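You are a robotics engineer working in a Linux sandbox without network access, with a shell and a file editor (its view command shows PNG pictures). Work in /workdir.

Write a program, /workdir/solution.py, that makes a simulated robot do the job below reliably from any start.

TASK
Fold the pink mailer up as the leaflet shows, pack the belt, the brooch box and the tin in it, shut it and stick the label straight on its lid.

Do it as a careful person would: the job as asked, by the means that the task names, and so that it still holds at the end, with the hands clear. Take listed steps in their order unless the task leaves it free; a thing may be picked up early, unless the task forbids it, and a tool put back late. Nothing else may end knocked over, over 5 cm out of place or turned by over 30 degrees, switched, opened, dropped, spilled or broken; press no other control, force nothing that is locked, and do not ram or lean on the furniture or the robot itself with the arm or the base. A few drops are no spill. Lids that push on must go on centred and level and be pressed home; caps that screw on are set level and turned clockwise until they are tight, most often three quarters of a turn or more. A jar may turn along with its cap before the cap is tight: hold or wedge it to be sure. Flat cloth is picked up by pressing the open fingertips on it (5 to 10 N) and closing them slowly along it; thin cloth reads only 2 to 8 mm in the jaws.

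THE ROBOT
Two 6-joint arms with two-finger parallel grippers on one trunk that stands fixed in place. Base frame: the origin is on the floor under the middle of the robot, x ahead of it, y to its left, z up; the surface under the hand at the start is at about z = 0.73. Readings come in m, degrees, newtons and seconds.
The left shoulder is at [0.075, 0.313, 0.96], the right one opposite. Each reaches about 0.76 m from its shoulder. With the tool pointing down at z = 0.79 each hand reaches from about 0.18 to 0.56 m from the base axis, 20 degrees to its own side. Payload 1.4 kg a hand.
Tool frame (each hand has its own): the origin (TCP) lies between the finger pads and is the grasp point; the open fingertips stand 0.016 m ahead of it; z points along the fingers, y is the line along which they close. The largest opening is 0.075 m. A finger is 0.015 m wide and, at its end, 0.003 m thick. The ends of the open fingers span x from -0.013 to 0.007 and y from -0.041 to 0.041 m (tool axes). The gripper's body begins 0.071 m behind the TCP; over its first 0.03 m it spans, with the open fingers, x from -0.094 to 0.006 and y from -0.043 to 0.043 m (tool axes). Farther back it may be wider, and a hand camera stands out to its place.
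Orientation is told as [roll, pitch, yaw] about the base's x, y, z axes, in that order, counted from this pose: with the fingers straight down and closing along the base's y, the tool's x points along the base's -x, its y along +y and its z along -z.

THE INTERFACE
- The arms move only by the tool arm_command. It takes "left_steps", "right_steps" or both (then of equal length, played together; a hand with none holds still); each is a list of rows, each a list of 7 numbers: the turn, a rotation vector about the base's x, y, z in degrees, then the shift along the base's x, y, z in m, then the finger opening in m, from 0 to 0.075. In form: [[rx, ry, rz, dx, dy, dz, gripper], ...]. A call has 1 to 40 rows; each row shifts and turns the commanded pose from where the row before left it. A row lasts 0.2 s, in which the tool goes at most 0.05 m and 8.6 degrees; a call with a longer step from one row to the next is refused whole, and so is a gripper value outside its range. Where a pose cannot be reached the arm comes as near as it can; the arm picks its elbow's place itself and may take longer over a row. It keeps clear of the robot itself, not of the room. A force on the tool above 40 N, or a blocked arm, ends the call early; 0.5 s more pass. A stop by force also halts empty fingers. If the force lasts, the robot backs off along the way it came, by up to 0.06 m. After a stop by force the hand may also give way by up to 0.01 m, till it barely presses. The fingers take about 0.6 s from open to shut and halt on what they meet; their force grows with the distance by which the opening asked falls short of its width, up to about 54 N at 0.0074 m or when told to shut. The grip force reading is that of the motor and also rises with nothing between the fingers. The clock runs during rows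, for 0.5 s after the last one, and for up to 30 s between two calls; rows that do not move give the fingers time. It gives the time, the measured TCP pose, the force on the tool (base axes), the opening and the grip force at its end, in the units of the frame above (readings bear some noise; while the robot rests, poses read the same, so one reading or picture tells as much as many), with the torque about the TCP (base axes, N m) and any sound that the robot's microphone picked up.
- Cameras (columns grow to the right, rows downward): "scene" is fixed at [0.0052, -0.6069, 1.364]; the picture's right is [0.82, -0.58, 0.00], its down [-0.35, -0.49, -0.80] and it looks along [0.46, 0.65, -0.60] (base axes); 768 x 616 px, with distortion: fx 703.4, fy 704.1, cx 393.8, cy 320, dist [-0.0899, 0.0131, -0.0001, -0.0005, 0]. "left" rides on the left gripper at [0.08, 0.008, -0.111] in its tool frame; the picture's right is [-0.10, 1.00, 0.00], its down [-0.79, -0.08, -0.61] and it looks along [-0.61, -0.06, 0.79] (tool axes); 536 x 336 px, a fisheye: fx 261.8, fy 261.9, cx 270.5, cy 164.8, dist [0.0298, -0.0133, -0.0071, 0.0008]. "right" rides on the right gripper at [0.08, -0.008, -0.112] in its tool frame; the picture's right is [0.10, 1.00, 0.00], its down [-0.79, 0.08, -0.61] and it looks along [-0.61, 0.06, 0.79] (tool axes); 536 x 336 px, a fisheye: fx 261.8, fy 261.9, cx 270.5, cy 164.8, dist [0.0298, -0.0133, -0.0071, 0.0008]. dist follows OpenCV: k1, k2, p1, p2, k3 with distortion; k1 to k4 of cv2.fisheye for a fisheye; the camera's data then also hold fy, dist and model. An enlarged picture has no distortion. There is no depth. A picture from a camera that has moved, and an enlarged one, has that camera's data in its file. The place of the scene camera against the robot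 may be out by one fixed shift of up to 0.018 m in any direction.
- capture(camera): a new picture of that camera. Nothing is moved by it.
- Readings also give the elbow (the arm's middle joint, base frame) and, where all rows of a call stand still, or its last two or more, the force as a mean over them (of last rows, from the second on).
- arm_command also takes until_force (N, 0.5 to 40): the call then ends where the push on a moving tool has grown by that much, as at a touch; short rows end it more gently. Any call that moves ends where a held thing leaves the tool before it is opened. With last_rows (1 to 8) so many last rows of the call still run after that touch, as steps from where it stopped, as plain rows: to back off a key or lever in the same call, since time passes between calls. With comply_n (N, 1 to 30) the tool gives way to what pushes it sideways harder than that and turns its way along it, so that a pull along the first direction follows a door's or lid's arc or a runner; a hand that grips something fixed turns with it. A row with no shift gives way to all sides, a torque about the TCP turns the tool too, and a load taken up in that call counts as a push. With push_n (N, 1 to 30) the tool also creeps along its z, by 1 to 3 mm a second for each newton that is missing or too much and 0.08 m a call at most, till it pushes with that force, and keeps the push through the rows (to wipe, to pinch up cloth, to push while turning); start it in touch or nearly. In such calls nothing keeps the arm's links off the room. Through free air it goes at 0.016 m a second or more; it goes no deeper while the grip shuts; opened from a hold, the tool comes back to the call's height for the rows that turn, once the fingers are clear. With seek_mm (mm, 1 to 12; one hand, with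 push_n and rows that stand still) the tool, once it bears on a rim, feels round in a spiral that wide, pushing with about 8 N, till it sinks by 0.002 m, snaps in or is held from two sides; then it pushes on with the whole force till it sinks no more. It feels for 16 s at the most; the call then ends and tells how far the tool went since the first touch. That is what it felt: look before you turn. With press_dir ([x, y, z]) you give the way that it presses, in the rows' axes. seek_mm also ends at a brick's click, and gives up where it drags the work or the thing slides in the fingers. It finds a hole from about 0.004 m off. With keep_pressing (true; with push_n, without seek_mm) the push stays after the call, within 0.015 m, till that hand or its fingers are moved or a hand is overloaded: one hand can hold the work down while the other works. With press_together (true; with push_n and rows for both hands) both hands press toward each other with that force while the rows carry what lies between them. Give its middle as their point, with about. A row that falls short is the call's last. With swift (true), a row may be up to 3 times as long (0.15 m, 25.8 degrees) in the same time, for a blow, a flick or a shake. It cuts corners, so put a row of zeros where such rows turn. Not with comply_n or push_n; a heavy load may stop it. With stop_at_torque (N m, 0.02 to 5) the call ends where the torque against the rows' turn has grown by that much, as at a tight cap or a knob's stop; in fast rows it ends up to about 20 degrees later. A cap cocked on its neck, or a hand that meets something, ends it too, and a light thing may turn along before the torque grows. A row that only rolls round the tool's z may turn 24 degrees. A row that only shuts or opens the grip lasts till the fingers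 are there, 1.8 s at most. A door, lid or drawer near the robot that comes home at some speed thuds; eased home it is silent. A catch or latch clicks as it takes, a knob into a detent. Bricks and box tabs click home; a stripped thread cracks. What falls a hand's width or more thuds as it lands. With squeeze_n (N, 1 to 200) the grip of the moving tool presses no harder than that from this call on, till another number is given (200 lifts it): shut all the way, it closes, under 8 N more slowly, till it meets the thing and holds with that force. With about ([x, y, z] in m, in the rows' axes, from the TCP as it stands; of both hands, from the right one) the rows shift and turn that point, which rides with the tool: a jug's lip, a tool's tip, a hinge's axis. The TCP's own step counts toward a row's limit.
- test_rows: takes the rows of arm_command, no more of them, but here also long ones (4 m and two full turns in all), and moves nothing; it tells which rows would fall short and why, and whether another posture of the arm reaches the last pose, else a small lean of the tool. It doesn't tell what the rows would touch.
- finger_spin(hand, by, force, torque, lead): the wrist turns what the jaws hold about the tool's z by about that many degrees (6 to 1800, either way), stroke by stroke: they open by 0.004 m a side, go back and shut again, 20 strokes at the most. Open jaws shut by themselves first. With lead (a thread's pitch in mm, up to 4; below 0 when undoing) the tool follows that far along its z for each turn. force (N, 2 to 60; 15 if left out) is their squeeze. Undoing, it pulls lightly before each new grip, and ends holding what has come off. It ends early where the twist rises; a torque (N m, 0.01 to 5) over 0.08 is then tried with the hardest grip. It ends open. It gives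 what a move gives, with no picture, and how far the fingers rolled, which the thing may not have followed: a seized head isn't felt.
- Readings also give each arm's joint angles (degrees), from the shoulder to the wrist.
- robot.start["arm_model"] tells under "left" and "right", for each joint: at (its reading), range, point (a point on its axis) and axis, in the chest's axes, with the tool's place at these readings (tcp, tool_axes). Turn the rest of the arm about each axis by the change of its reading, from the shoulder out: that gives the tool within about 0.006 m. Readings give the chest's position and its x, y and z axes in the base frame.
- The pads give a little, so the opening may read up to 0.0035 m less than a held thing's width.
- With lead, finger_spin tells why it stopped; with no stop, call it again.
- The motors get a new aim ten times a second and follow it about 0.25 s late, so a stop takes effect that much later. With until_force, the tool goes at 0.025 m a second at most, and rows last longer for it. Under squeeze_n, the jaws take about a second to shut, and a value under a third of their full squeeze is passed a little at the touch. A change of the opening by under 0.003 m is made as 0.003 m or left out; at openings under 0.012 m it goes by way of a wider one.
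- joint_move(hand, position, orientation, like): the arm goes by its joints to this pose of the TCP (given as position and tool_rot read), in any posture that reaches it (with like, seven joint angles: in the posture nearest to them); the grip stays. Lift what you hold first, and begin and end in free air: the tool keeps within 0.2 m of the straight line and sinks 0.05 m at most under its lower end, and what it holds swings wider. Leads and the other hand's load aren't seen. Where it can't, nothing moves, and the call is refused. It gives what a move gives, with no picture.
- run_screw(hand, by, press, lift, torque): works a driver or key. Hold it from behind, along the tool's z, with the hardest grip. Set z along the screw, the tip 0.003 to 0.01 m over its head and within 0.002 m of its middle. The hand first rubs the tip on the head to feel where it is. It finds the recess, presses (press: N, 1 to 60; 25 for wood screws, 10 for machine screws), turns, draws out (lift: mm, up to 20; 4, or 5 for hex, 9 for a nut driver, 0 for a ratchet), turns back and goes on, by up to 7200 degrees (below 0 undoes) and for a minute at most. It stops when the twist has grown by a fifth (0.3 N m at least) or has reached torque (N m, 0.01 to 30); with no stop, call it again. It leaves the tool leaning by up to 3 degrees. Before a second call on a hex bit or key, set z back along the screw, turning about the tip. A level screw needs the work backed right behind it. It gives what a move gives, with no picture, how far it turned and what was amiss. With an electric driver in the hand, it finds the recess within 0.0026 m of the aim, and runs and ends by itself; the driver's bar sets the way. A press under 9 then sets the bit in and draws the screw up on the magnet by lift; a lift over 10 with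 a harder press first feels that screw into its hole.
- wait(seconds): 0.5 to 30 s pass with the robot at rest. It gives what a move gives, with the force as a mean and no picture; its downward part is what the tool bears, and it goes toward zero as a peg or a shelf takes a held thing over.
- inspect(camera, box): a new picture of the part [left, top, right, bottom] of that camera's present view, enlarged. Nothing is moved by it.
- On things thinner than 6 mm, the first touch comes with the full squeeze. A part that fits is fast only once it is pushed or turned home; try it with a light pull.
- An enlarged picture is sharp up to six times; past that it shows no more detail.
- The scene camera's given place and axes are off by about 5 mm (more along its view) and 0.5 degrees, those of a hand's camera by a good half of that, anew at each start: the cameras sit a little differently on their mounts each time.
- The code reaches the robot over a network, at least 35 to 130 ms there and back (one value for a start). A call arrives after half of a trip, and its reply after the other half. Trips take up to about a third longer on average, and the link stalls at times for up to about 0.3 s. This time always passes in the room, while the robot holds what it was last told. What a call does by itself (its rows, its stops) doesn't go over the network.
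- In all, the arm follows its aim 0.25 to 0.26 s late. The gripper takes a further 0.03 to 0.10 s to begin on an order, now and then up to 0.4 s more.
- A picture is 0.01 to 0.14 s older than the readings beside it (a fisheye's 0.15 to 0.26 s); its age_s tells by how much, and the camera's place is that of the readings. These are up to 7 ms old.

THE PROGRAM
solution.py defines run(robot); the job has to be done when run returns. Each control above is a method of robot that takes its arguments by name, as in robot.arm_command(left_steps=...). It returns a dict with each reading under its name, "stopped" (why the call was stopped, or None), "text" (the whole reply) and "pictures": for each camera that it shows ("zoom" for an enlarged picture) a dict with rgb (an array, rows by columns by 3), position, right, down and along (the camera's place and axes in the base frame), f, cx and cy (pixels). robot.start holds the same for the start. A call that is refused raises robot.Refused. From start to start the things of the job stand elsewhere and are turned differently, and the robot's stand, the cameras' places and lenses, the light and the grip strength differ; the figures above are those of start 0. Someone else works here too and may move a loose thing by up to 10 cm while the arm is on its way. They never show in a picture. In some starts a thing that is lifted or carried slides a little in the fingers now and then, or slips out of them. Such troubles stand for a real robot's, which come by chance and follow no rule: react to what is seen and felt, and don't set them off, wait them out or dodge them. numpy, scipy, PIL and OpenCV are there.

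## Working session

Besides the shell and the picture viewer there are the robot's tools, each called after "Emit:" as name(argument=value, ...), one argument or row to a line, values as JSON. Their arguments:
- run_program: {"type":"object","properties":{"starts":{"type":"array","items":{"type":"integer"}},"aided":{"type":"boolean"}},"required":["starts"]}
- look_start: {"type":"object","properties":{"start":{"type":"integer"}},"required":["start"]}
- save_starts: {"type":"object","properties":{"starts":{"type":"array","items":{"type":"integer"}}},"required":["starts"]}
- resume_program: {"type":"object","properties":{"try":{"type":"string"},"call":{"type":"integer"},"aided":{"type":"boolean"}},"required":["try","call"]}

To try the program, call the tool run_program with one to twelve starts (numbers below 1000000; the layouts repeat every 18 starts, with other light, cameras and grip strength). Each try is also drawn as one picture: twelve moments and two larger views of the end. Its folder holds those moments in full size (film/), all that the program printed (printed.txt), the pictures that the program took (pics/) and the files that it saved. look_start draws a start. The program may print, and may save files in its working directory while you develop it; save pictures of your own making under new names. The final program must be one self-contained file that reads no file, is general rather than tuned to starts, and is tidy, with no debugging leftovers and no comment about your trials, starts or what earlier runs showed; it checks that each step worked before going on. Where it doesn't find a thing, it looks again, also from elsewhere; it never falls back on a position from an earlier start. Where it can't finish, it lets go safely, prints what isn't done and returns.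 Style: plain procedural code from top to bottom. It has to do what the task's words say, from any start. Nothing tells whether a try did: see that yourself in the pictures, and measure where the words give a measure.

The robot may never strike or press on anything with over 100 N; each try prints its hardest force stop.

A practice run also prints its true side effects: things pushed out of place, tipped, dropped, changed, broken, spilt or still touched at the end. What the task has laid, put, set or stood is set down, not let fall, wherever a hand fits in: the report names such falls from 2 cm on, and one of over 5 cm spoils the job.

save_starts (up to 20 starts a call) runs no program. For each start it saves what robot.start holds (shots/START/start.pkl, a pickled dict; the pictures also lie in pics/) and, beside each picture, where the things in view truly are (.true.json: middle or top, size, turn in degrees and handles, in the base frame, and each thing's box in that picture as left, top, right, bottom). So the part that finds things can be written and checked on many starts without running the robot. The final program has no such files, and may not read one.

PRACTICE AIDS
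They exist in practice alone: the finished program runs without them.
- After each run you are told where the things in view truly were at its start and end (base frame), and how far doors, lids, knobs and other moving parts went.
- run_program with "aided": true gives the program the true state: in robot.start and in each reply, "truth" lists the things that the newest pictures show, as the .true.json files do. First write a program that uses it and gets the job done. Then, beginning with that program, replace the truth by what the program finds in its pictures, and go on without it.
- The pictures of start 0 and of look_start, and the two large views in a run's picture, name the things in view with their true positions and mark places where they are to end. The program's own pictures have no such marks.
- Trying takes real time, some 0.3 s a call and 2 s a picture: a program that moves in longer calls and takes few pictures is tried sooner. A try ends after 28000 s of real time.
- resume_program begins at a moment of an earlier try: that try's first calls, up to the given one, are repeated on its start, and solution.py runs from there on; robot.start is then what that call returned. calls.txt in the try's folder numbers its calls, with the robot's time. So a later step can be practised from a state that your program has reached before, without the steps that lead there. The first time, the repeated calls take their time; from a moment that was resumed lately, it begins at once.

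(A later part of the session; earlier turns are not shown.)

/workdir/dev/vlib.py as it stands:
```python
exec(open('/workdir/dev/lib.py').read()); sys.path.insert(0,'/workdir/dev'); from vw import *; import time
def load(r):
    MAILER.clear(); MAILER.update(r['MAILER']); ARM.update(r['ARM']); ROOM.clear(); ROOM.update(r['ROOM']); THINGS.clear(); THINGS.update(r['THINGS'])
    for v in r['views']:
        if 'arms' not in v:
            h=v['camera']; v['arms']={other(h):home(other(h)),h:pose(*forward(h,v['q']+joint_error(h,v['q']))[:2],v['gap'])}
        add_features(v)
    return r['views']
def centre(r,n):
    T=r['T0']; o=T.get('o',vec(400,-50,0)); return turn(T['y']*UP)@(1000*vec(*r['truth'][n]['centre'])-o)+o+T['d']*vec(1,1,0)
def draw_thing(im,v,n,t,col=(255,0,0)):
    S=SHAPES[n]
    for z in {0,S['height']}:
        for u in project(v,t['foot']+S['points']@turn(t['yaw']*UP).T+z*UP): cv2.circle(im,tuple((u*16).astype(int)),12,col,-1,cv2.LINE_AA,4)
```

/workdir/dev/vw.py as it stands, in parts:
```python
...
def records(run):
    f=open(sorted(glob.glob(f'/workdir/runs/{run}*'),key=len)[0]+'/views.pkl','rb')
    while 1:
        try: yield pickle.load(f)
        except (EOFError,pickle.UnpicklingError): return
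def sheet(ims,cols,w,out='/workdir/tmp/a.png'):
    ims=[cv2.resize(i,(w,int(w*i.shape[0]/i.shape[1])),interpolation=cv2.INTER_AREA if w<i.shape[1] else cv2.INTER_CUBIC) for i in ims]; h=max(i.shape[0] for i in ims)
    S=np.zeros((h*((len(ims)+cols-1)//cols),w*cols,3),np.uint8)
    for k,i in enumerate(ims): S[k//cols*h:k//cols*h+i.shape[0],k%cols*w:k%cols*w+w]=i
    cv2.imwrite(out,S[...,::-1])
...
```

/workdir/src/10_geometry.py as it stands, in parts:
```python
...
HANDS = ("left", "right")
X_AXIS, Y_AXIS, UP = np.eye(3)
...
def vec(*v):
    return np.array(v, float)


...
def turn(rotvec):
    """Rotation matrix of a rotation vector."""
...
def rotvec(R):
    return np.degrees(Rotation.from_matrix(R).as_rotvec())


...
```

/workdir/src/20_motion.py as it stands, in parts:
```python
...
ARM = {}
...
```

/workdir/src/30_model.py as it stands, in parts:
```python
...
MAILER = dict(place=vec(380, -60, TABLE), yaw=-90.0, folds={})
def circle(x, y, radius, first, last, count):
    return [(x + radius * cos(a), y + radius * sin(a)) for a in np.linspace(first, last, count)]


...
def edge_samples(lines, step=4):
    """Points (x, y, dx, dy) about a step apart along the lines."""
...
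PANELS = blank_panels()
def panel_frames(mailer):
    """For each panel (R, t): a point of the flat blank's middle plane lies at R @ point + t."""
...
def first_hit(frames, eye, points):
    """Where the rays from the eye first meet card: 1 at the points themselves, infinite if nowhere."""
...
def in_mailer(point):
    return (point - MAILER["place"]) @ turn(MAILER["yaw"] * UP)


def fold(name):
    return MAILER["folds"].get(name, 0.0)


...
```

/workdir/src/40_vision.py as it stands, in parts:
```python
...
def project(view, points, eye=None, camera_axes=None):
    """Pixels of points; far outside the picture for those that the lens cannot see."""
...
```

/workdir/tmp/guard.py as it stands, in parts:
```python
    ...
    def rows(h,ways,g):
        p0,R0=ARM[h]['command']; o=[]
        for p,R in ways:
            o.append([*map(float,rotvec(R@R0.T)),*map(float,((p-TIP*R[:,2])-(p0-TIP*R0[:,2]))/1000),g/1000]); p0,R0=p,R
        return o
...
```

```bash
cd /workdir; grep -v -E '^[0-9]+ (settle|room|plan|saved|lag|spot)' runs/070_start4/log.txt | cut -c1-220 | head -70
```

```text
0 ===== 0 get_ready t=0 real=0
41 calibration views right 10
73 calibration views left 10
82 press l aim [-110.   -0.    3.] is [-109.1   -1.5    1.4] M[344 -44 731] -98 t0 
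92 press l aim [-20.  120.    4.1] is [-19.3 118.6   3.2] M[344 -44 732] -98 t0 
102 press l aim [-20. -85.   3.] is [-20.2 -85.9   3. ] M[344 -44 732] -98 t0 
115 press r aim [110.   0.   3.] is [109.2  -1.7   2.3] M[344 -44 731] -98 t0 
125 press r aim [ 20. 120.   3.] is [ 19.4 118.1   1.7] M[344 -44 732] -98 t0 
135 press r aim [ 20. -85.   3.] is [ 20.7 -85.7   4. ] M[344 -44 732] -98 t0 
139 calibrated [343.7 -44.6 730.5] -97.9 [(array([ 0. , -0.2,  0.2, -0.2,  0.5,  0.1]), array([ 2.7, -1.1, -3.7,  0.2,  0.1, -0.1])), (array([-0. , -0.6,  0.4, -0.3,  0.4,  0.7]), array([-0.9, -0.5, -2.5,  0.2,  0.2, -0.
139 touch misses [np.float64(-0.6), np.float64(0.4), np.float64(0.9), np.float64(0.1), np.float64(0.1), np.float64(1.8)]
145 frame [-0.3 -0.6  0.5] 0.1
161 ===== 1 do_front_wall t=196 real=149
161 place 60.3 [343.7 -44.6 730.5] -97.9 1
184 pried 55.4 l aim [ 35.  -75.8  15.8] is [ 36.4 -73.6  16.1] M[346 -44 731] -98 t0 fw=7
211 LOOK 6 moved [-0.4  3. ] 0.0 M[347 -44 732] -98 t0 
211 place 35.5 [346.7 -44.6 730.5] -97.9 1
213 hold right 5.3
221 press r aim [15.  30.   4.2] is [13.7 29.   4.1] M[347 -44 731] -98 t0 fw=7
234 touch l aim [ -50.  -110.9    0.6] is [ -49.1 -113.6    1.3] M[347 -44 731] -98 t0 fw=7
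238 swept l aim [-50.  -15.2  23.8] is [-50.3 -20.7  30.1] M[348 -44 731] -98 t0 fw=140 lfe=-11 rfe=-11
269 LOOK 6 moved [-0.1  1. ] 0.0 M[348 -44 732] -98 t0 lfe=-1 rfe=-1
269 ===== 2 do_back_wall t=346 real=244
269 place 9.9 [347.7 -44.6 730.5] -97.9 0
290 pried 62.0 l aim [-99.   71.5  17.9] is [-94.8  74.   18.3] M[348 -44 733] -98 t1 bw=30 fw=82 lbe=9 lfe=-1 low=1
317 LOOK 6 moved [0. 0.] 0.0 M[348 -44 737] -98 t6 lfe=-1 rfe=-1
317 place 9.9 [347.7 -44.6 730.5] -97.9 0
319 hold right 126.1
327 press r aim [ 30.  -10.    5.1] is [ 28.6 -11.8   6.2] M[348 -44 731] -98 t0 bw=7 fw=82 l=-2 rfe=-1
340 first l aim [-45.   54.  181.3] is [-52.   58.2 176.9] M[351 -48 731] -101 t0 bw=90 fw=82 llw=-1 l=7 rfe=-1 t=1
344 hold right 17.7
352 press r aim [185.  -10.    5.5] is [186.5 -12.    5.2] M[351 -48 732] -101 t0 bw=40 llw=-1 l=1 rfe=-1 t=1
358 swept l aim [-45.  -16.5  47.5] is [-41.   -6.1  53.7] M[351 -48 732] -101 t0 bw=141 fw=82 lbe=-10 lfe=-1 llw=-1 l=9 rbe=-10
389 LOOK 6 moved [3.5 3.5] -3.0 M[351 -48 732] -101 t0 rbe=-1 rfe=-1 t=1
389 ===== 3 do_right_ears t=525 real=359
389 place 2.8 [350.    0.  730.5] -90.0 0
405 pinched 2.4 l aim [-38.  -59.   35.6] is [-37.6 -59.   35. ] M[352 -48 732] -101 t0 bw=80 fw=82 lbe=-1 lfe=-1 llw=-1 l=1 rfe=-1
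423 LOOK 3 moved [-1.4  1.6] 0.1 M[352   2 732] -90 t0 bw=78 fw=90 lbe=-1 lfe=-1 llw=-1 l=1 rfe=-1
453 right front ear r aim [ 50.3 -33.7  11.7] is [ 52.9 -35.3   9.9] M[352   2 732] -90 t0 bw=78 fw=90 lfe=-1 rbe=-1 rfe=160
493 right back ear r aim [49.7 37.2 15.5] is [49.1 37.6 13.8] M[352   2 731] -90 t0 bw=74 fw=90 lfe=-1 l=1 rbe=160 rfe=91
526 LOOK 6 moved [0. 1.] 1.0 M[353   2 731] -89 t0 lfe=-1 llw=-1
526 ===== 4 do_left_ear t=673 real=492
526 place 0.5 [350.    0.  730.5] -90.0 0
536 pinched 2.4 r aim [ 38.  -58.7  35.7] is [ 35.9 -57.8  37.5] M[355   3 732] -89 t0 bw=74 fw=82 lfe=-1 l=1 rbe=90 rfe=91
554 LOOK 3 moved [-1.4  3.6] 0.1 M[354   2 732] -90 t0 bw=74 fw=89 lfe=-1 l=1 rbe=90 rfe=91
588 left front ear l aim [-48.6 -33.6  11.7] is [-47.1 -30.2  11.7] M[355   2 731] -90 t0 bw=74 fw=89 lbe=-1 lfe=157 rbe=90 rfe=91
621 LOOK 6 moved [0. 1.] 0.0 M[355   2 731] -90 t0 lfe=89 llw=-1
621 ===== 5 do_left_side t=783 real=580
641 pinched 2.0 r aim [84.  41.8 34.3] is [83.3 39.5 33.9] M[355   3 732] -89 t0 bw=73 fw=82 l=1 rbe=90 rfe=91 t=1
657 LOOK 3 moved [-0.  2.] 0.0 M[357   2 732] -90 t0 bw=91 fw=82 lfe=89 l=1 rbe=90 rfe=91
695 left back ear l aim [-49.1  37.6  11.8] is [-48.8  43.1  12.2] M[335 -17 732] -73 t0 bw=91 fw=82 lbe=4 rbe=107 rfe=90
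711 LOOK 3 moved [ 22. -24.] 19.0 M[333 -20 732] -71 t0 bw=92 fw=82 lfe=89 l=-4 rbe=109 rfe=90
749 left back ear l aim [-48.6  36.2  12.1] is [-50.2  57.9  11.3] M[325 -38 732] -60 t0 bw=91 fw=82 lbe=22 rbe=120 rfe=90 row=1
767 LOOK 3 moved [ 21.3 -21.1] 17.0 M[320 -47 732] -54 t0 bw=92 fw=82 lfe=89 l=-9 rbe=127 rfe=90
767 TROUBLE the left back ear is not in
787 no view right [270.  50. 230.]
793 LOOK 5 moved [-7.5  6.7] -2.0 M[321 -37 731] -56 t0 lbe=10 llw=1 rfe=90
809 pinched 2.0 r aim [84.  39.3 33.3] is [83.7 39.1 33.2] M[321 -36 732] -56 t0 bw=78 fw=82 l=-1 rbe=90 rfe=90 t=1
825 LOOK 3 moved [-1.7  1.1] 0.0 M[321 -35 732] -56 t0 bw=91 fw=82 l=-1 rbe=89 rfe=90 t=1
863 left back ear l aim [-48.2  36.5  10.5] is [-47.6  37.6  10.8] M[325 -34 732] -59 t0 bw=92 fw=82 lbe=157 lfe=89 rbe=87 rfe=90 row=1
864 TROUBLE the arms cannot make a move: left hand would fall short: row 20, 21 (row 20: the arm would meet the robot's body; short by 0.004 m and 0.0 degrees; no clear posture reaches the last pose from here; it does wi
888 no view right [270.  50. 230.]
894 LOOK 5 moved [1.4 3.9] -3.0 M[325 -34 731] -59 t0 llw=-2 rfe=90
916 pinched 2.0 r aim [84.  37.7 32.5] is [82.7 39.6 33.1] M[325 -33 732] -59 t0 bw=81 fw=80 lbe=89 l=-1 rbe=90 rfe=90
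932 LOOK 3 moved [-0.9  0.5] 0.0 M[325 -33 732] -59 t0 bw=91 fw=80 lbe=89 l=-1 rbe=90 rfe=90
932 TROUBLE there is no room for the left hand to work
952 no view right [270.  50. 230.]
958 LOOK 5 moved [-0.5 -0.9] 0.0 M[324 -33 731] -59 t0 llw=-1 rfe=90
958 EXC     try: step()
         ~~~~^^
```

```bash
cd /workdir && cat > lg.sh <<'EOF'
#!/bin/bash
# lg.sh RUN START first_call last_call [exclude-regex]
awk -v a=${3:-0} -v b=${4:-99999} '$1+0>=a && $1+0<=b' runs/$1_start$2/log.txt | grep -v -E "^[0-9]+ (${5:-settle|room|plan|saved|lag|spot})" | sed -E 's/np.float64//g; s/ +/ /g; s/\[ /[/g; s/ (l|t|llw|rlw|lbe|rbe|lfe|rfe|row|low)=-?1\b//g' | cut -c1-${W:-170}
EOF
chmod +x lg.sh; for s in 0 1 3 4 5 7 8 12 14 16; do echo "== $s"; grep -E 'STOP|=====' runs/070_start$s/log.txt | sed -E 's/===== [0-9]+ //; s/ real.*//; s/stopped in row/row/; s/the force on the tool passed its limit//' | cut -c1-60 | tr '\n' '|'; echo; done; ./lg.sh 070 0 600
```

```text
== 0
0 get_ready t=0|161 do_front_wall t=184|292 STOP row 6 (left hand): the held thing left the tool; th|381 do_back_wall t=483|606 do_right_ears t=770|753 do_left_ear t=917|864 do_left_side t=1026|
== 1
0 get_ready t=0|161 do_front_wall t=174|373 STOP row 23 (right hand): |460 do_back_wall t=571|739 do_right_ears t=913|884 do_left_ear t=1054|910 STOP row 12 (left hand):  |1040 do_left_side t=1241|
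== 3
0 get_ready t=0|161 do_front_wall t=182|
== 4
0 get_ready t=0|161 do_front_wall t=196|269 do_back_wall t=346|389 do_right_ears t=525|526 do_left_ear t=673|621 do_left_side t=783|
== 5
0 get_ready t=0|161 do_front_wall t=185|367 do_back_wall t=452|541 do_right_ears t=682|694 do_left_ear t=834|799 do_left_side t=945|
== 7
0 get_ready t=0|161 do_front_wall t=180|309 do_back_wall t=363|480 do_right_ears t=585|623 do_left_ear t=725|728 do_left_side t=831|
== 8
0 get_ready t=0|161 do_front_wall t=170|303 STOP row 14 (left hand):  |390 do_back_wall t=485|569 do_right_ears t=708|716 do_left_ear t=852|825 do_left_side t=957|
== 12
0 get_ready t=0|141 do_front_wall t=179|337 do_back_wall t=472|655 do_right_ears t=906|804 do_left_ear t=1066|905 do_left_side t=1181|1141 STOP row 3 (left hand):  a|1145 STOP row 1 (left hand):  a|1149 STOP row 4 (right hand): the arm was blocked; the comma|1151 STOP row 8 (right hand): the arm was blocked; the comma|1157 STOP row 3 (right hand): the arm was blocked; the comma|1159 STOP row 7 (right hand): the arm was blocked; the comma|1163 STOP row 2 (right hand): the arm was blocked; the comma|
== 14
0 get_ready t=0|161 do_front_wall t=191|214 STOP row 7 (left hand): the arm was blocked (hand on som|216 STOP row 14 (left hand): the arm was blocked (hand on so|218 STOP row 14 (left hand): the arm was blocked (hand on so|256 STOP row 7 (left hand): the arm was blocked (hand on som|258 STOP row 14 (left hand): the arm was blocked (hand on so|260 STOP row 14 (left hand): the arm was blocked (hand on so|298 STOP row 7 (left hand): the arm was blocked (hand on som|300 STOP row 14 (left hand): the arm was blocked (hand on so|302 STOP row 14 (left hand): the arm was blocked (hand on so|340 STOP row 7 (left hand): the arm was blocked (hand on som|342 STOP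 row 14 (left hand): the arm was blocked (hand on so|344 STOP row 14 (left hand): the arm was blocked (hand on so|382 STOP row 7 (left hand): the arm was blocked (hand on som|384 STOP row 14 (left hand): the arm was blocked (hand on so|386 STOP row 14 (left hand): the arm was blocked (hand on so|424 STOP row 7 (left hand): the arm was blocked (hand on som|426 STOP row 14 (left hand): the arm was blocked (hand on so|428 STOP row 14 (left hand): the arm was blocked (hand on so|
== 16
0 get_ready t=0|161 do_front_wall t=185|269 do_back_wall t=319|488 do_right_ears t=604|633 do_left_ear t=749|740 do_left_side t=858|972 STOP row 1 (left hand):  a|974 STOP row 5 (left hand):  a|976 STOP row 9 (left hand):  a|
606 LOOK 6 moved [-1.8 9. ] -4.0 M[378 -39 732] -93 t0 riw=1 rwt=-1
606 ===== 3 do_right_ears t=770 real=523
606 place 2.9 [350. -30. 730.8] -90.0 0
622 pinched 2.7 l aim [-38. -58.6 35.7] is [-37.4 -57.4 36.5] M[378 -39 732] -93 t0 bw=80 fw=82
640 LOOK 3 moved [0.1 6. ] 1.6 M[356 -21 732] -86 t0 bw=78 fw=89
678 right front ear r aim [48.9 -32.8 11.9] is [50.9 -33.8 6.9] M[356 -21 731] -86 t0 bw=78 fw=89 rfe=160 riw=1 rwt=-1
720 right back ear r aim [50.3 35.7 15.6] is [55. 38.1 6. ] M[356 -21 731] -86 t0 bw=54 fw=88 rbe=148 rfe=91 riw=1
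753 LOOK 6 moved [1.1 0.9] 0.0 M[357 -22 731] -86 t0 rbe=83 rfe=91 riw=1
753 ===== 4 do_left_ear t=917 real=657
753 place 1.6 [350. -30. 730.8] -90.0 0
775 pinched 2.4 r aim [38. -58.3 35.7] is [38.4 -60.9 34.2] M[356 -22 731] -86 t0 bw=61 fw=83 rbe=83 rfe=91 riw=1
793 LOOK 3 moved [-2.3 20.1] -0.4 M[370 -18 732] -88 t0 bw=62 fw=84 rbe=83 rfe=91 riw=1
831 left front ear l aim [-49.1 -35.5 13.8] is [-46. -33. 15.6] M[370 -18 732] -88 t0 bw=62 fw=84 lfe=156 rbe=83 rfe=91
864 LOOK 6 moved [-0. -1.] 0.0 M[369 -18 731] -88 t0 rbe=83 rfe=91 riw=1
864 ===== 5 do_left_side t=1026 real=753
886 pinched 2.2 r aim [84. 48.7 36.1] is [85.7 47.3 35.2] M[371 -18 732] -88 t0 bw=62 fw=82 rbe=90 rfe=91 riw=1
902 LOOK 3 moved [1.3 9. ] 4.0 M[378 -19 731] -84 t0 bw=93 fw=82 lfe=88 rbe=95 rfe=91 riw=1
940 left back ear l aim [-48.8 35.7 10.6] is [-44.8 37.3 9.4] M[378 -19 731] -84 t0 bw=93 lbe=164 lfe=88 rbe=96 rfe=91
958 LOOK 3 moved [0. 0.] 0.0 M[378 -19 731] -84 t0 bw=93 fw=82 lbe=100 rbe=96 rfe=91 riw=1
963 rocked r aim [90.8 17.7 29.3] is [91.8 28.6 27.5] M[380 -22 748] -85 t11 bw=92 fw=82 rbe=93 rfe=91 riw=1 row=11
972 rolled 29.4 l aim [-65. 32. 22.] is [-32.3 62.6 68.9] M[391 -41 731] -88 t0 lbe=93 lfe=107 liw=20 low=61 lwt=91 rbe=97 rfe=90
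976 lock 0 9 0.0 
978 lock 12 9 0.0 
980 lock 18 9 0.0 
982 lock 24 9 0.0 
984 lock 24 6 0.0 
986 lock 24 3 0.0 
989 locked 0.0 l aim [-84.5 32. 11. ] is [-72.8 68.8 60.8] M[391 -40 732] -89 t0 lbe=93 lfe=102 liw=4 llw=-7 low=59 lwt=104 rbe=96 rfe=90
989 TROUBLE the left side's tabs did not click
996 EXC move({hand: out}, speed=11, rest=0, squeeze_n=200)
```

```bash
cd /workdir && ./lg.sh 070 0 160 606; ls runs/070_start0/pics | tail -22 | tr '\n' ' '
```

```text
161 ===== 1 do_front_wall t=184 real=142
161 place 128.7 [391.4 -90.7 730.8] -116.4 0
178 pried 69.9 r aim [35. -75.8 15.8] is [32.8 -75.6 17.5] M[394 -80 731] -114 t0 fw=28
205 LOOK 6 moved [0. 0.] 0.0 M[394 -80 732] -114 t0 fw=8
205 place 100.0 [391.4 -90.7 730.8] -116.4 1
207 hold right 11.6
215 press r aim [-12.5 30. 5.3] is [-11.7 28.5 4.5] M[394 -80 731] -114 t0 fw=8
228 touch l aim [-25. -110.2 0.9] is [-24.4 -108.2 0.2] M[394 -80 731] -114 t0 fw=9
232 swept l aim [-25. -15.2 23.8] is [-30.3 -51.3 1.9] M[395 -80 731] -114 t0 fw=56
263 LOOK 6 moved [-0.4 0.9] 0.0 M[395 -80 731] -114 t0 fw=35
263 place 100.8 [392.4 -90.7 730.8] -116.4 1
265 hold right 11.6
273 press r aim [-12.5 30. 4.7] is [-12.2 29.3 3.5] M[395 -80 731] -114 t0 fw=35
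286 touch l aim [-25. -98.3 22.5] is [-25.5 -95.1 22.9] M[395 -80 731] -114 t0 fw=36
290 swept l aim [-25. -15.2 23.8] is [-29.1 -43.4 22.3] M[395 -80 731] -114 t0 fw=108
292 STOP stopped in row 6 (left hand): the held thing left the tool; the comman
323 LOOK 6 moved [-0.4 0.9] -1.0 M[396 -80 731] -115 t0 fw=62
323 place 105.1 [393.4 -90.8 730.8] -117.4 1
325 hold right 11.6
333 press r aim [-12.5 30. 5.3] is [-12.8 33.1 3.9] M[396 -80 731] -115 t0 fw=62
346 touch l aim [-25. -77. 39.9] is [-24.2 -74.8 41.5] M[396 -80 731] -115 t0 fw=62
350 swept l aim [-25. -15.2 23.8] is [-23.6 -11.7 34.4] M[396 -80 731] -115 t0 fw=141 lfe=-13 rfe=-13
381 LOOK 6 moved [-0.9 -0.4] 0.0 M[396 -79 731] -115 t0 fw=83
381 ===== 2 do_back_wall t=483 real=342
381 place 132.9 [350. -45. 730.8] -90.0 0
403 pinched 2.4 r aim [38. -58.4 35.7] is [39.1 -60.1 33.4] M[396 -80 732] -115 t0 fw=82
436 LOOK 6 moved [5.6 17.1] -1.4 M[368 -41 732] -89 t0
436 place 16.8 [367.1 -50.6 730.8] -91.4 0
459 pried 53.7 l aim [-99. 71.5 17.9] is [-97.1 69.5 18.3] M[368 -41 732] -89 t0 bw=1 fw=82
486 LOOK 6 moved [0. 0.] 0.0 M[368 -41 731] -89 t0
486 place 16.8 [367.1 -50.6 730.8] -91.4 0
505 pried 65.3 l aim [-99. 71.5 17.9] is [-98.1 74.1 21.2] M[368 -41 733] -89 t1 bw=34 fw=82 lbe=9
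532 LOOK 6 moved [0. 1.] 0.0 M[369 -41 738] -89 t6
532 place 5.5 [368.1 -50.6 730.8] -91.4 0
534 hold right 151.2
542 press r aim [-0. -10. 5.9] is [-3.9 -2.7 6.3] M[374 -36 731] -89 t0 bw=9 fw=82
557 first l aim [-45. 54. 181.3] is [-44.8 64.3 178.2] M[378 -39 731] -93 t0 bw=89 fw=82 l=8 t=3
561 hold right 0.0
569 press r aim [185. -10. 3.] is [189.5 -7.6 2.2] M[378 -39 732] -93 t0 bw=40 riw=1
575 swept l aim [-45. -16.5 47.5] is [-36.5 -2.9 55.9] M[378 -39 731] -93 t0 bw=141 fw=82 lbe=-10 l=10 rbe=-10 riw=1 rwt=-1
606 LOOK 6 moved [-1.8 9. ] -4.0 M[378 -39 732] -93 t0 riw=1 rwt=-1
606 ===== 3 do_right_ears t=770 real=523
606 place 2.9 [350. -30. 730.8] -90.0 0
901_left.json 901_left.png 904_left.json 904_left.png 909_right.json 909_right.png 912_right.json 912_right.png 915_right.json 915_right.png 918_zoom.json 918_zoom.png 948_left.json 948_left.png 951_left.json 951_left.png 954_left.json 954_left.png 957_zoom.json 957_zoom.png 996_zoom.json 996_zoom.png 
```

```bash
cd /workdir && cat dev/vw.py dev/lib.py; ./lg.sh 070 0 0 161 | cut -c1-330; grep calibrated runs/070_start0/log.txt
```

```text
import pickle,glob,sys,cv2,numpy as np
def records(run):
    f=open(sorted(glob.glob(f'/workdir/runs/{run}*'),key=len)[0]+'/views.pkl','rb')
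    while 1:
        try: yield pickle.load(f)
        except (EOFError,pickle.UnpicklingError): return
def sheet(ims,cols,w,out='/workdir/tmp/a.png'):
    ims=[cv2.resize(i,(w,int(w*i.shape[0]/i.shape[1])),interpolation=cv2.INTER_AREA if w<i.shape[1] else cv2.INTER_CUBIC) for i in ims]; h=max(i.shape[0] for i in ims)
    S=np.zeros((h*((len(ims)+cols-1)//cols),w*cols,3),np.uint8)
    for k,i in enumerate(ims): S[k//cols*h:k//cols*h+i.shape[0],k%cols*w:k%cols*w+w]=i
    cv2.imwrite(out,S[...,::-1])
if __name__=='__main__':
    ims=[]
    for run in sys.argv[1].split(','):
        R=[r for r in records(run) if r['kind']==sys.argv[2] or str(r['n']) in sys.argv[2].split(',')]
        for r in R: ims+=[v['rgb'] for v in r['views']]
    sheet(ims,int(sys.argv[3]),int(sys.argv[4]))
import glob,sys
exec(''.join(open(f).read() for f in sorted(glob.glob('/workdir/src/*.py'))))
np.set_printoptions(suppress=True,linewidth=200,precision=1)
def note(*a): pass
def show(*a): pass
0 ===== 0 get_ready t=0 real=0
41 calibration views right 10
73 calibration views left 10
82 press l aim [-110. 0. 3.6] is [-108.1 -2. 3.4] M[393 -79 731] -114 t0 
92 press l aim [-20. 120. 5.1] is [-17.8 119.8 6.4] M[394 -80 731] -114 t0 
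102 press l aim [-20. -85. 3.] is [-19.6 -86.4 3.7] M[394 -80 732] -114 t0 
115 press r aim [110. -0. 3.] is [110.5 -2.2 2.7] M[394 -80 731] -114 t0 
125 press r aim [20. 120. 3.] is [20.6 119. 2.5] M[394 -80 732] -114 t0 
135 press r aim [20. -85. 3.] is [21.2 -86.1 4. ] M[394 -80 732] -114 t0 
139 calibrated [391.4 -90.7 730.8] -116.4 [(array([2. , -0.9, 0.1, -3.2, 0.3, 1.5]), array([1. , 2.4, 0.1, -0.3, -0.4, 0.1])), (array([-2.4, -0.6, 0.7, 1.8, 0. , 2.6]), a
139 touch misses [(0.3), (1.3), (0.8), (0.4), (0.3), (1.7)]
145 frame [-2.6 -10.7 0.8] -2.4
161 ===== 1 do_front_wall t=184 real=142
161 place 128.7 [391.4 -90.7 730.8] -116.4 0
 ~~~~^^^^^^^^^^^^^^^^^^^^^^^^^^^^^^^^^^^^^^^^^^^^^^
 File "solution.py", line 311, in move
 passed, stop = play(ways, **options)
 ~~~~^^^^^^^^^^^^^^^^^
 File "solution.py", line 278, in play
 raise Failed("the arms cannot make a move: " + verdict)
<run_path>.Failed: the arms cannot make a move: right hand would fall short: row 7, 8, 9, 10 (row 7: the arm would meet the other arm; short by 0.005 m and 0.0 degrees; n

139 calibrated [391.4 -90.7 730.8] -116.4 [(array([ 2. , -0.9,  0.1, -3.2,  0.3,  1.5]), array([ 1. ,  2.4,  0.1, -0.3, -0.4,  0.1])), (array([-2.4, -0.6,  0.7,  1.8,  0. ,  2.6]), array([ 0.1, -1.8, -1.9, -0.1, -0.2,  0.2]))]
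```

```bash
cd /workdir && cat >> dev/vlib.py <<'EOF'
def truth_mailer(r):
    m=r['truth']['pink mailer']; c=centre(r,'pink mailer')
    return dict(place=vec(c[0],c[1],r['MAILER']['place'][2]),yaw=m['yaw']+r['T0']['y'],folds={k:t['now'] for k,t in r['truth'].items() if 'now' in t})
def draw_mailer(im,v,m,col=(0,255,0),k=1):
    for name,(R,t) in panel_frames(m).items():
        o=PANELS[name]['outline']; P=edge_samples([np.vstack([o,o[:1]])],5)[:,:2]@R[:,:2].T+t
        P=P+np.sign((v['eye']-t)@R[:,2])*1.5*R[:,2]
        P=P[first_hit(panel_frames(m),v['eye'],P)>0.975]
        if len(P):
            for u in project(v,P): cv2.circle(im,tuple(((u*k+(k-1)/2)*16).astype(int)),9,col,-1,cv2.LINE_AA,4)
    return im
EOF
cat > tmp/t.py <<'EOF'
exec(open('/workdir/dev/vlib.py').read())
ims=[]
for r in records(sys.argv[1]):
    if r['kind']=='look' and str(r['n']) in sys.argv[2].split(','):
        for v in load(r): ims.append(draw_mailer(v['rgb'].copy(),v,truth_mailer(r)))
sheet(ims,3,536)
EOF
python3 tmp/t.py 070_start0 753,793
```

```text
(no output)
```

View /workdir/tmp/a.png

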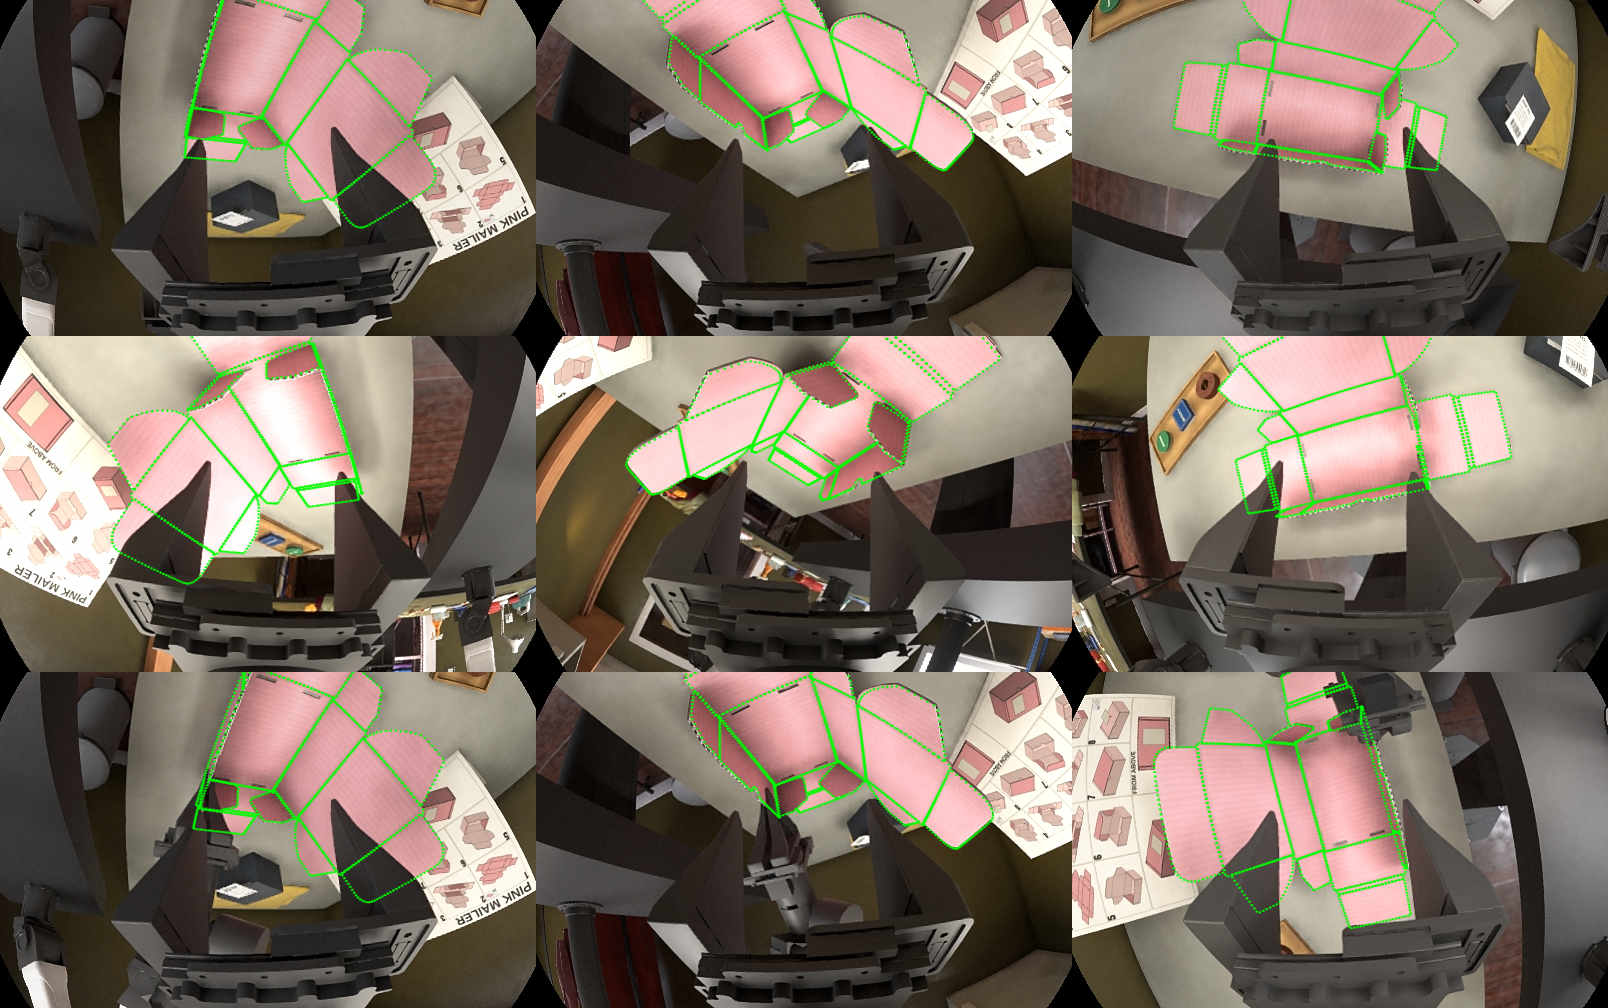

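```bash
cd /workdir && cat > tmp/t.py <<'EOF'
exec(open('/workdir/dev/vlib.py').read())
for s in (0,1,4,5,7,8,12,16):
  for r in records(f'070_start{s}'):
    if r['kind']=='look':
        for h in HANDS:
          if r['ARM'][h]['way_out']:
            v=load(r)[0]; a=ARM[h]['aim']; w=v['arms'][h]; aim=in_mailer(a['p']); is_=in_mailer(w['p']); MAILER.update(truth_mailer(r))
            if aim[1]<0: print(s,r['n'],h[0],'aim',aim,'lag',is_-aim,rotvec(w['R']@a['R'].T)@turn(MAILER['yaw']*UP),'on true',in_mailer(w['p']),'fw',round(fold('front wall')),'F',a['force'])
EOF
python3 tmp/t.py; cat dev/rep.py; python3 dev/rep.py 070_start0 772 781
```

```text
0 640 l aim [-38. -54.  36.] lag [3.7 6.6 2. ] [ 1.5 -0.2  1.4] on true [-35.8 -52.4  38. ] fw 89 F [  0.   0. -10.]
0 793 r aim [ 38. -54.  36.] lag [-3.2 14.2 -1.8] [ 5.   1.4 -0.2] on true [ 37.6 -59.7  34.2] fw 84 F [  0.   0. -10.]
1 779 l aim [-38.  -54.   35.9] lag [15.5 10.4 11.9] [ 2.9 -4.9  0.3] on true [-45.4 -54.6  47.9] fw 87 F [  0.   0. -10.]
1 908 r aim [ 38.  -54.   35.9] lag [ 0.4  4.  -0.6] [0.3 0.  0.3] on true [ 39.3 -53.3  35.4] fw 90 F [  0.   0. -10.]
1 975 r aim [ 38.  -54.   35.9] lag [-0.7  2.7  1. ] [ 0.4 -0.1 -0.1] on true [ 36.2 -54.6  37. ] fw 89 F [  0.   0. -10.]
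4 423 l aim [-38. -54.  36.] lag [-0.8  1.6 -0.6] [0.1 0.3 0.2] on true [-37.5 -53.9  35.4] fw 90 F [  0.   0. -10.]
4 554 r aim [ 38. -54.  36.] lag [-4.   2.5  1.7] [ 0.7  0.4 -0. ] on true [ 35.4 -55.1  37.7] fw 89 F [  0.   0. -10.]
5 581 l aim [-38. -54.  36.] lag [ 0.7 -1.4  0.7] [ 0.5 -0.1 -0.5] on true [-35.9 -55.7  36.7] fw 89 F [  0.   0. -10.]
5 726 r aim [ 38. -54.  36.] lag [-1.6  3.8  1.1] [0.4 0.  0.1] on true [ 37.4 -53.2  37.1] fw 90 F [  0.   0. -10.]
7 514 l aim [-38. -54.  36.] lag [3.  3.6 1.8] [ 0.5 -0.2  0.4] on true [-36.1 -53.4  37.8] fw 90 F [  0.   0. -10.]
7 657 r aim [ 38. -54.  36.] lag [ 0.6 -0.6  0.3] [ 0.6 -0.2 -0.3] on true [ 38.  -53.8  36.3] fw 89 F [  0.   0. -10.]
8 607 l aim [-38. -54.  36.] lag [-5.5  6.9 -2. ] [ 3.7 -1.2  0.8] on true [-40.5 -55.   34. ] fw 86 F [  0.   0. -10.]
8 756 r aim [ 38. -54.  36.] lag [-2.6  4.1  0.2] [-2.5 -0.6  0.8] on true [ 37.7 -48.   36.2] fw 92 F [  0.   0. -10.]
12 693 l aim [-38. -54.  36.] lag [0.8 3.1 1.1] [ 0.3 -0.4  0.2] on true [-34.  -53.8  37.1] fw 90 F [  0.   0. -10.]
12 838 r aim [ 38. -54.  36.] lag [-2.3  4.5  1. ] [ 0.4  0.1 -0. ] on true [ 36.9 -53.1  37. ] fw 90 F [  0.   0. -10.]
16 522 l aim [-38. -54.  36.] lag [-1.4 -3.3 -1.1] [-0.7  0.6 -0.4] on true [-36.5 -57.7  34.8] fw 90 F [  0.   0. -10.]
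16 671 r aim [ 38. -54.  36.] lag [-2.   3.5  1. ] [0.5 0.2 0.2] on true [ 38.1 -52.5  37. ] fw 90 F [  0.   0. -10.]
# python3 dev/rep.py RUN first last : readings of calls
import sys,pickle,glob,numpy as np
np.set_printoptions(suppress=True,precision=1,linewidth=200)
d=glob.glob('/workdir/runs/'+sys.argv[1]+'*')[0]; f=open(d+'/replies.pkl','rb'); a,b=int(sys.argv[2]),int(sys.argv[3])
while True:
    try: n,k,kw,r=pickle.load(f)
    except EOFError: break
    if a<=n<=b and k in('arm_command','wait'):
        for h in('left','right'):
            if h+'_steps' in kw or k=='wait': print(n,h[0],len(kw.get(h+'_steps',[])),'t',r['time'],1000*np.array(r[h+'_position']),'F',np.array(r[h+'_wrist_force']),'T',np.array(r[h+'_wrist_torque']).round(2).tolist(),'gap',round(1000*r[h+'_finger_gap'],1),r[h+'_grasp_force'],r['stopped'] or '',[l for l in r['text'].splitlines() if 'ound' in l or 'lick' in l] or '')
773 r 1 t 929.3 [299.9 -62.5 782.9] F [1.  0.3 0.7] T [0.0, 0.05, 0.0] gap 30.8 0.0  
775 r 5 t 931.1 [299.6 -63.  782.6] F [0.4 0.7 1.4] T [-0.11, 0.06, 0.0] gap 2.4 54.0  
777 r 3 t 932.5 [314.7 -60.6 782.6] F [-4.6 -3.3  6.5] T [-0.29, -0.02, 0.04] gap 2.4 54.0  
779 r 5 t 934.1 [312.5 -58.  782.7] F [-0.2 -1.2  6.1] T [-0.35, 0.04, 0.02] gap 2.4 54.2  
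781 r 4 t 935.6 [311.  -59.  779.9] F [-0.9  0.6 12.8] T [-0.27, 0.05, -0.05] gap 2.4 54.9  
```

```bash
cd /workdir && cat > dev/rows.py <<'EOF'
# rows.py RUN a b : sum of rows and the readings' change
import sys,pickle,glob,numpy as np
np.set_printoptions(suppress=True,precision=1,linewidth=220)
f=open('/workdir/runs/'+sys.argv[1]+'/replies.pkl','rb'); a,b=int(sys.argv[2]),int(sys.argv[3]); last=None
while True:
    try: n,k,kw,r=pickle.load(f)
    except EOFError: break
    if a<=n<=b and k=='arm_command':
        for h in('left','right'):
            if h+'_steps' in kw:
                s=np.array(kw[h+'_steps']); print(n,h[0],len(s),'told',1000*s[:,3:6].sum(0),s[:,:3].sum(0),'went',1000*(np.array(r[h+'_position'])-last[h+'_position']),'q',np.delete(r[h+'_joint angles'],2),'F',np.array(r[h+'_wrist_force']),f"gap {1000*r[h+'_finger_gap']:.1f}",(r['stopped'] or '')[:50])
    if 'left_position' in r: last=r
EOF
python3 dev/rows.py 070_start0 762 781; python3 dev/rows.py 070_start1 755 767;  grep -E 'settle' runs/070_start0/log.txt | awk '$1>753 && $1<790'
```

```text
763 r 1 told [2.1 1.6 2.8] [ 0.1 -0.1  0. ] went [-0.1 -0.3  0.5] q [ 36.8   7.4 140.1   2.3  62.2 -54.8] F [-1.2 -1.2 -0.5] gap 30.8 
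765 r 6 told [  4.    3.1 -53.1] [ 1.9 -2.4  0. ] went [  5.1   4.5 -51.3] q [ 36.8  19.1 145.  -17.5  62.2 -55. ] F [-0.2  0.7  0.9] gap 30.8 
767 r 1 told [4.7 3.6 7.2] [ 0.6 -0.8  0. ] went [2.4 1.5 1.9] q [ 36.7  19.  144.6 -17.3  62.1 -54.9] F [1.  1.1 1.1] gap 30.8 
769 r 1 told [-7.2 -5.5  5.4] [-1.9  2.5 -0. ] went [-8.1 -4.1  6.8] q [ 36.9  16.4 143.5 -10.8  61.9 -54.9] F [-0.3 -1.  -3.1] gap 30.8 
771 r 1 told [ 4.4 -1.4 -3.1] [-0.3 -0.3 -0.6] went [4.9 0.  0.3] q [ 36.7  16.8 143.  -10.9  62.5 -54.9] F [1.9 0.2 0.1] gap 30.8 
773 r 1 told [-8.1 -1.5 -4.8] [-0.3  1.2  0.6] went [-4.9 -1.  -4. ] q [ 37.   17.2 143.5 -11.2  62.4 -54.7] F [1.  0.3 0.7] gap 30.8 
775 r 5 told [0. 0. 0.] [0. 0. 0.] went [-0.3 -0.5 -0.3] q [ 36.9  17.2 143.5 -11.1  62.2 -54.9] F [0.4 0.7 1.4] gap 2.4 
777 r 3 told [15.6  0.2 -4.4] [ 0.8  4.1 -0.2] went [15.1  2.4  0. ] q [ 33.6  20.5 137.8  -5.8  57.6 -55.9] F [-4.6 -3.3  6.5] gap 2.4 
779 r 5 told [-12.3   0.6  -3.6] [-0.4  0.1 -1.6] went [-2.2  2.6  0.1] q [ 34.9  19.7 140.1 -10.1  59.5 -53.5] F [-0.2 -1.2  6.1] gap 2.4 
781 r 4 told [-26.4 -31.8 -26.9] [-8.1  5.4 -1.3] went [-1.5 -1.  -2.8] q [ 35.5  19.9 140.2  -9.8  60.7 -53.6] F [-0.9  0.6 12.8] gap 2.4 
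755 l 1 told [-4.9  6.   3.5] [ 1.8  1.5 -0. ] went [-0.9  3.6  6.4] q [ 51.1  19.7 147.  -29.9  78.7 -36.9] F [-0.5 -0.2 -1.5] gap 31.8 
757 l 1 told [-4.3  4.1 -7.2] [ 1.3  1.6 -0.2] went [-0.1  0.6 -0.8] q [ 51.   19.8 146.3 -28.3  78.3 -37.1] F [ 0.3 -1.8 -1. ] gap 31.8 
759 l 1 told [-5.5  0.9 -3.1] [ 0.   0.5 -0.7] went [-3.2  0.4 -2.6] q [ 51.1  20.2 146.7 -28.9  77.9 -37. ] F [-0.1 -1.   2.8] gap 31.9 
761 l 5 told [0. 0. 0.] [0. 0. 0.] went [ 9.1 -8.5 11. ] q [ 51.2  19.4 146.3 -30.7  78.4 -38.2] F [-0.5  1.1  4.9] gap 2.4 
763 l 6 told [26.3 -2.2  6.1] [-4.  13.8  0.7] went [21.3  1.6  4.7] q [ 41.6  21.8 135.7 -15.2  62.5 -36.7] F [-2.5  0.8  6.8] gap 2.4 
765 l 6 told [10.2  5.1 -1.8] [-0.3 -0.7 -5.8] went [2.9 2.  0.4] q [ 38.9  23.3 132.3  -9.3  55.9 -43.5] F [-1.1 -0.9  8.9] gap 2.4 
767 l 4 told [-29.5  36.  -32.5] [9.  6.1 1.4] went [-1.4  1.2 -2.5] q [ 39.   23.6 132.4  -9.1  56.2 -43.6] F [-2.2  1.3 17.4] gap 2.4 
763 settle right 3 [1.7 1.  0.9]
773 settle right 3 [2.1 0.  1.2]
```

```bash
cd /workdir; for s in 1 3 5 7 8 12 14 16; do echo "== $s"; awk '/===== 1/{f=1} /===== 2/{f=0} f' runs/070_start$s/log.txt | grep -E 'pried|touch|swept|STOP|place|dragged' | head -14 | sed -E 's/ +/ /g; s/\[ /[/g; s/M\[[^]]*\] -?[0-9]+ t[0-9]+//; s/ [lr][a-z]+=-?[0-9]+//g; s/stopped in//; s/ 7[23][0-9]\.[0-9]?\]/]/' | cut -c1-80 | tr '\n' '|'; echo; done
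```

```text
== 1
161 place 216.9 [430. -15.] -90.0 0|172 dragged l aim [-37.4 -4.2 3. ] is [-44.9 0.5 4.2]  |201 place 116.5 [422.5 -24.1] -58.0 0|224 pried 53.8 r aim [35. -75.8 15.8] is [34.3 -81.3 15.5]  |248 place 125.4 [428.4 -21.] -58.0 0|271 pried 65.9 r aim [35. -75.8 15.8] is [34.1 -78.3 17.4]  fw=28|295 place 125.4 [428.4 -21.] -58.0 0|316 touch r aim [25. -110.2 0.9] is [25.2 -108.6 1.2]  fw=15|320 swept r aim [25. -15.2 23.8] is [22.4 -54.6 2.1]  fw=56|348 place 129.4 [428.4 -20.] -57.0 0|371 touch r aim [25. -99.5 21.2] is [25.3 -96.6 20.9]  fw=37|373 STOP  row 23 (right hand): the force on the tool passed its limit|377 swept r aim [25. -15.2 23.8] is [23.9 -46.1 2.6]  fw=55|405 place 144.9 [435.3 -14.9] -56.0 0|
== 3
161 place 126.2 [333.1 -21.6] -107.1 1|203 place 126.2 [333.1 -21.6] -107.1 1|247 place 126.2 [333.1 -21.6] -107.1 1|291 place 126.2 [333.1 -21.6] -107.1 1|331 place 126.2 [333.1 -21.6] -107.1 1|375 place 126.2 [333.1 -21.6] -107.1 1|415 place 126.2 [333.1 -21.6] -107.1 1|
== 5
161 place 195.4 [414. -30.] -90.0 0|172 dragged r aim [-80.6 21.7 3. ] is [-91.1 23.7 5.1]  |201 place 38.8 [411.1 -44.9] -88.7 0|224 pried 68.2 r aim [35. -75.8 15.8] is [37.8 -77.7 18.2]  fw=28|251 place 37.6 [410.1 -44.9] -88.7 0|274 touch r aim [50. -110.2 0.9] is [50.2 -112.4 2. ]  fw=9|278 swept r aim [50. -15.2 23.8] is [62.5 -41.5 3.8]  fw=55|309 place 53.1 [420.1 -45.9] -83.7 0|332 touch r aim [25. -100.2 20.4] is [25.4 -105.6 18.9]  fw=31|336 swept r aim [25. -15.2 23.8] is [23.8 -20.6 29.3]  fw=143|
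== 7
161 place 300.3 [470. -60.] -90.0 0|172 dragged r aim [-61.9 11.3 3. ] is [-74.7 7.1 3.2]  |201 place 208.0 [466.3 -68.6] -98.4 0|224 pried 64.8 r aim [35. -75.8 15.8] is [36.7 -78.8 17.4]  fw=27|251 place 174.1 [466.3 -67.6] -98.4 1|274 touch l aim [-50. -110.2 0.9] is [-49.4 -111. 1.2]  fw=13|278 swept l aim [-50. -15.2 23.8] is [-49.9 -25.5 26.1]  fw=141|
== 8
161 place 362.8 [478. -30.] -74.0 0|172 dragged r aim [-33.4 -0.5 3. ] is [-46.4 3. 5.5]  |198 place 368.0 [470. -60.] -58.0 0|209 dragged r aim [11.8 -14.6 3. ] is [16.2 -17.6 4.1]  |235 place 216.8 [471.4 -62.7] -58.9 0|254 pried 63.0 r aim [35. -75.8 15.8] is [34.7 -75.7 17. ]  fw=26|278 place 211.6 [471.4 -62.7] -58.9 0|301 touch r aim [25. -110.2 0.9] is [24.8 -112.7 -0. ]  fw=7|303 STOP  row 14 (left hand): the force on the tool passed its limit |307 swept r aim [25. -15.2 23.8] is [28.3 -3. 23.1]  fw=17|335 place 220.3 [473.5 -60.8] -57.9 0|358 touch r aim [25. -108. 7.6] is [23.4 -112.5 1.6]  fw=8|362 swept r aim [25. -15.2 23.8] is [22.3 -16.4 28.5]  fw=142|
== 12
141 place 181.4 [326. -75.] -74.0 0|152 dragged l aim [-75.4 34.7 3. ] is [-83.5 40.4 2.8]  |181 place 46.0 [335.6 -74.8] -85.5 0|200 pried 64.0 r aim [35. -75.8 15.8] is [36. -78. 17.8]  fw=26|227 place 35.3 [336.6 -74.8] -85.5 0|250 touch r aim [50. -111.6 0.4] is [52. -123.5 0.8]  fw=7|254 swept r aim [50. -15.2 23.8] is [66.6 -86.6 1.1]  fw=4|285 place 26.2 [352.6 -75.3] -77.5 0|302 touch r aim [25. -108.3 6.9] is [24.5 -106.7 5.2]  fw=16|306 swept r aim [25. -15.2 23.8] is [25. -20.3 27.1]  fw=145|
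== 14
161 place 99.5 [425.6 -161.9] -78.8 0|180 pried 55.8 r aim [35. -75.8 15.8] is [36.7 -76. 14.1]  fw=7|204 place 101.0 [426.6 -161.9] -78.8 0|214 STOP  row 7 (left hand): the arm was blocked (hand on something o|216 STOP  row 14 (left hand): the arm was blocked (hand on something |218 STOP  row 14 (left hand): the arm was blocked (hand on something |246 place 101.0 [426.6 -161.9] -78.8 0|256 STOP  row 7 (left hand): the arm was blocked (hand on something o|258 STOP  row 14 (left hand): the arm was blocked (hand on something |260 STOP  row 14 (left hand): the arm was blocked (hand on something |288 place 103.9 [427.6 -165.] -78.8 0|298 STOP  row 7 (left hand): the arm was blocked (hand on something o|300 STOP  row 14 (left hand): the arm was blocked (hand on something |302 STOP  row 14 (left hand): the arm was blocked (hand on something |
== 16
161 place 46.8 [408.9 -87.6] -97.8 0|184 pried 68.5 r aim [35. -75.8 15.8] is [34.2 -76.6 17.1]  fw=28|211 place 46.8 [408.9 -87.6] -97.8 0|234 touch r aim [50. -110.2 0.9] is [49.5 -111.6 1.5]  fw=8|238 swept r aim [50. -15.2 23.8] is [51.5 -20.9 26.7]  fw=140|
```

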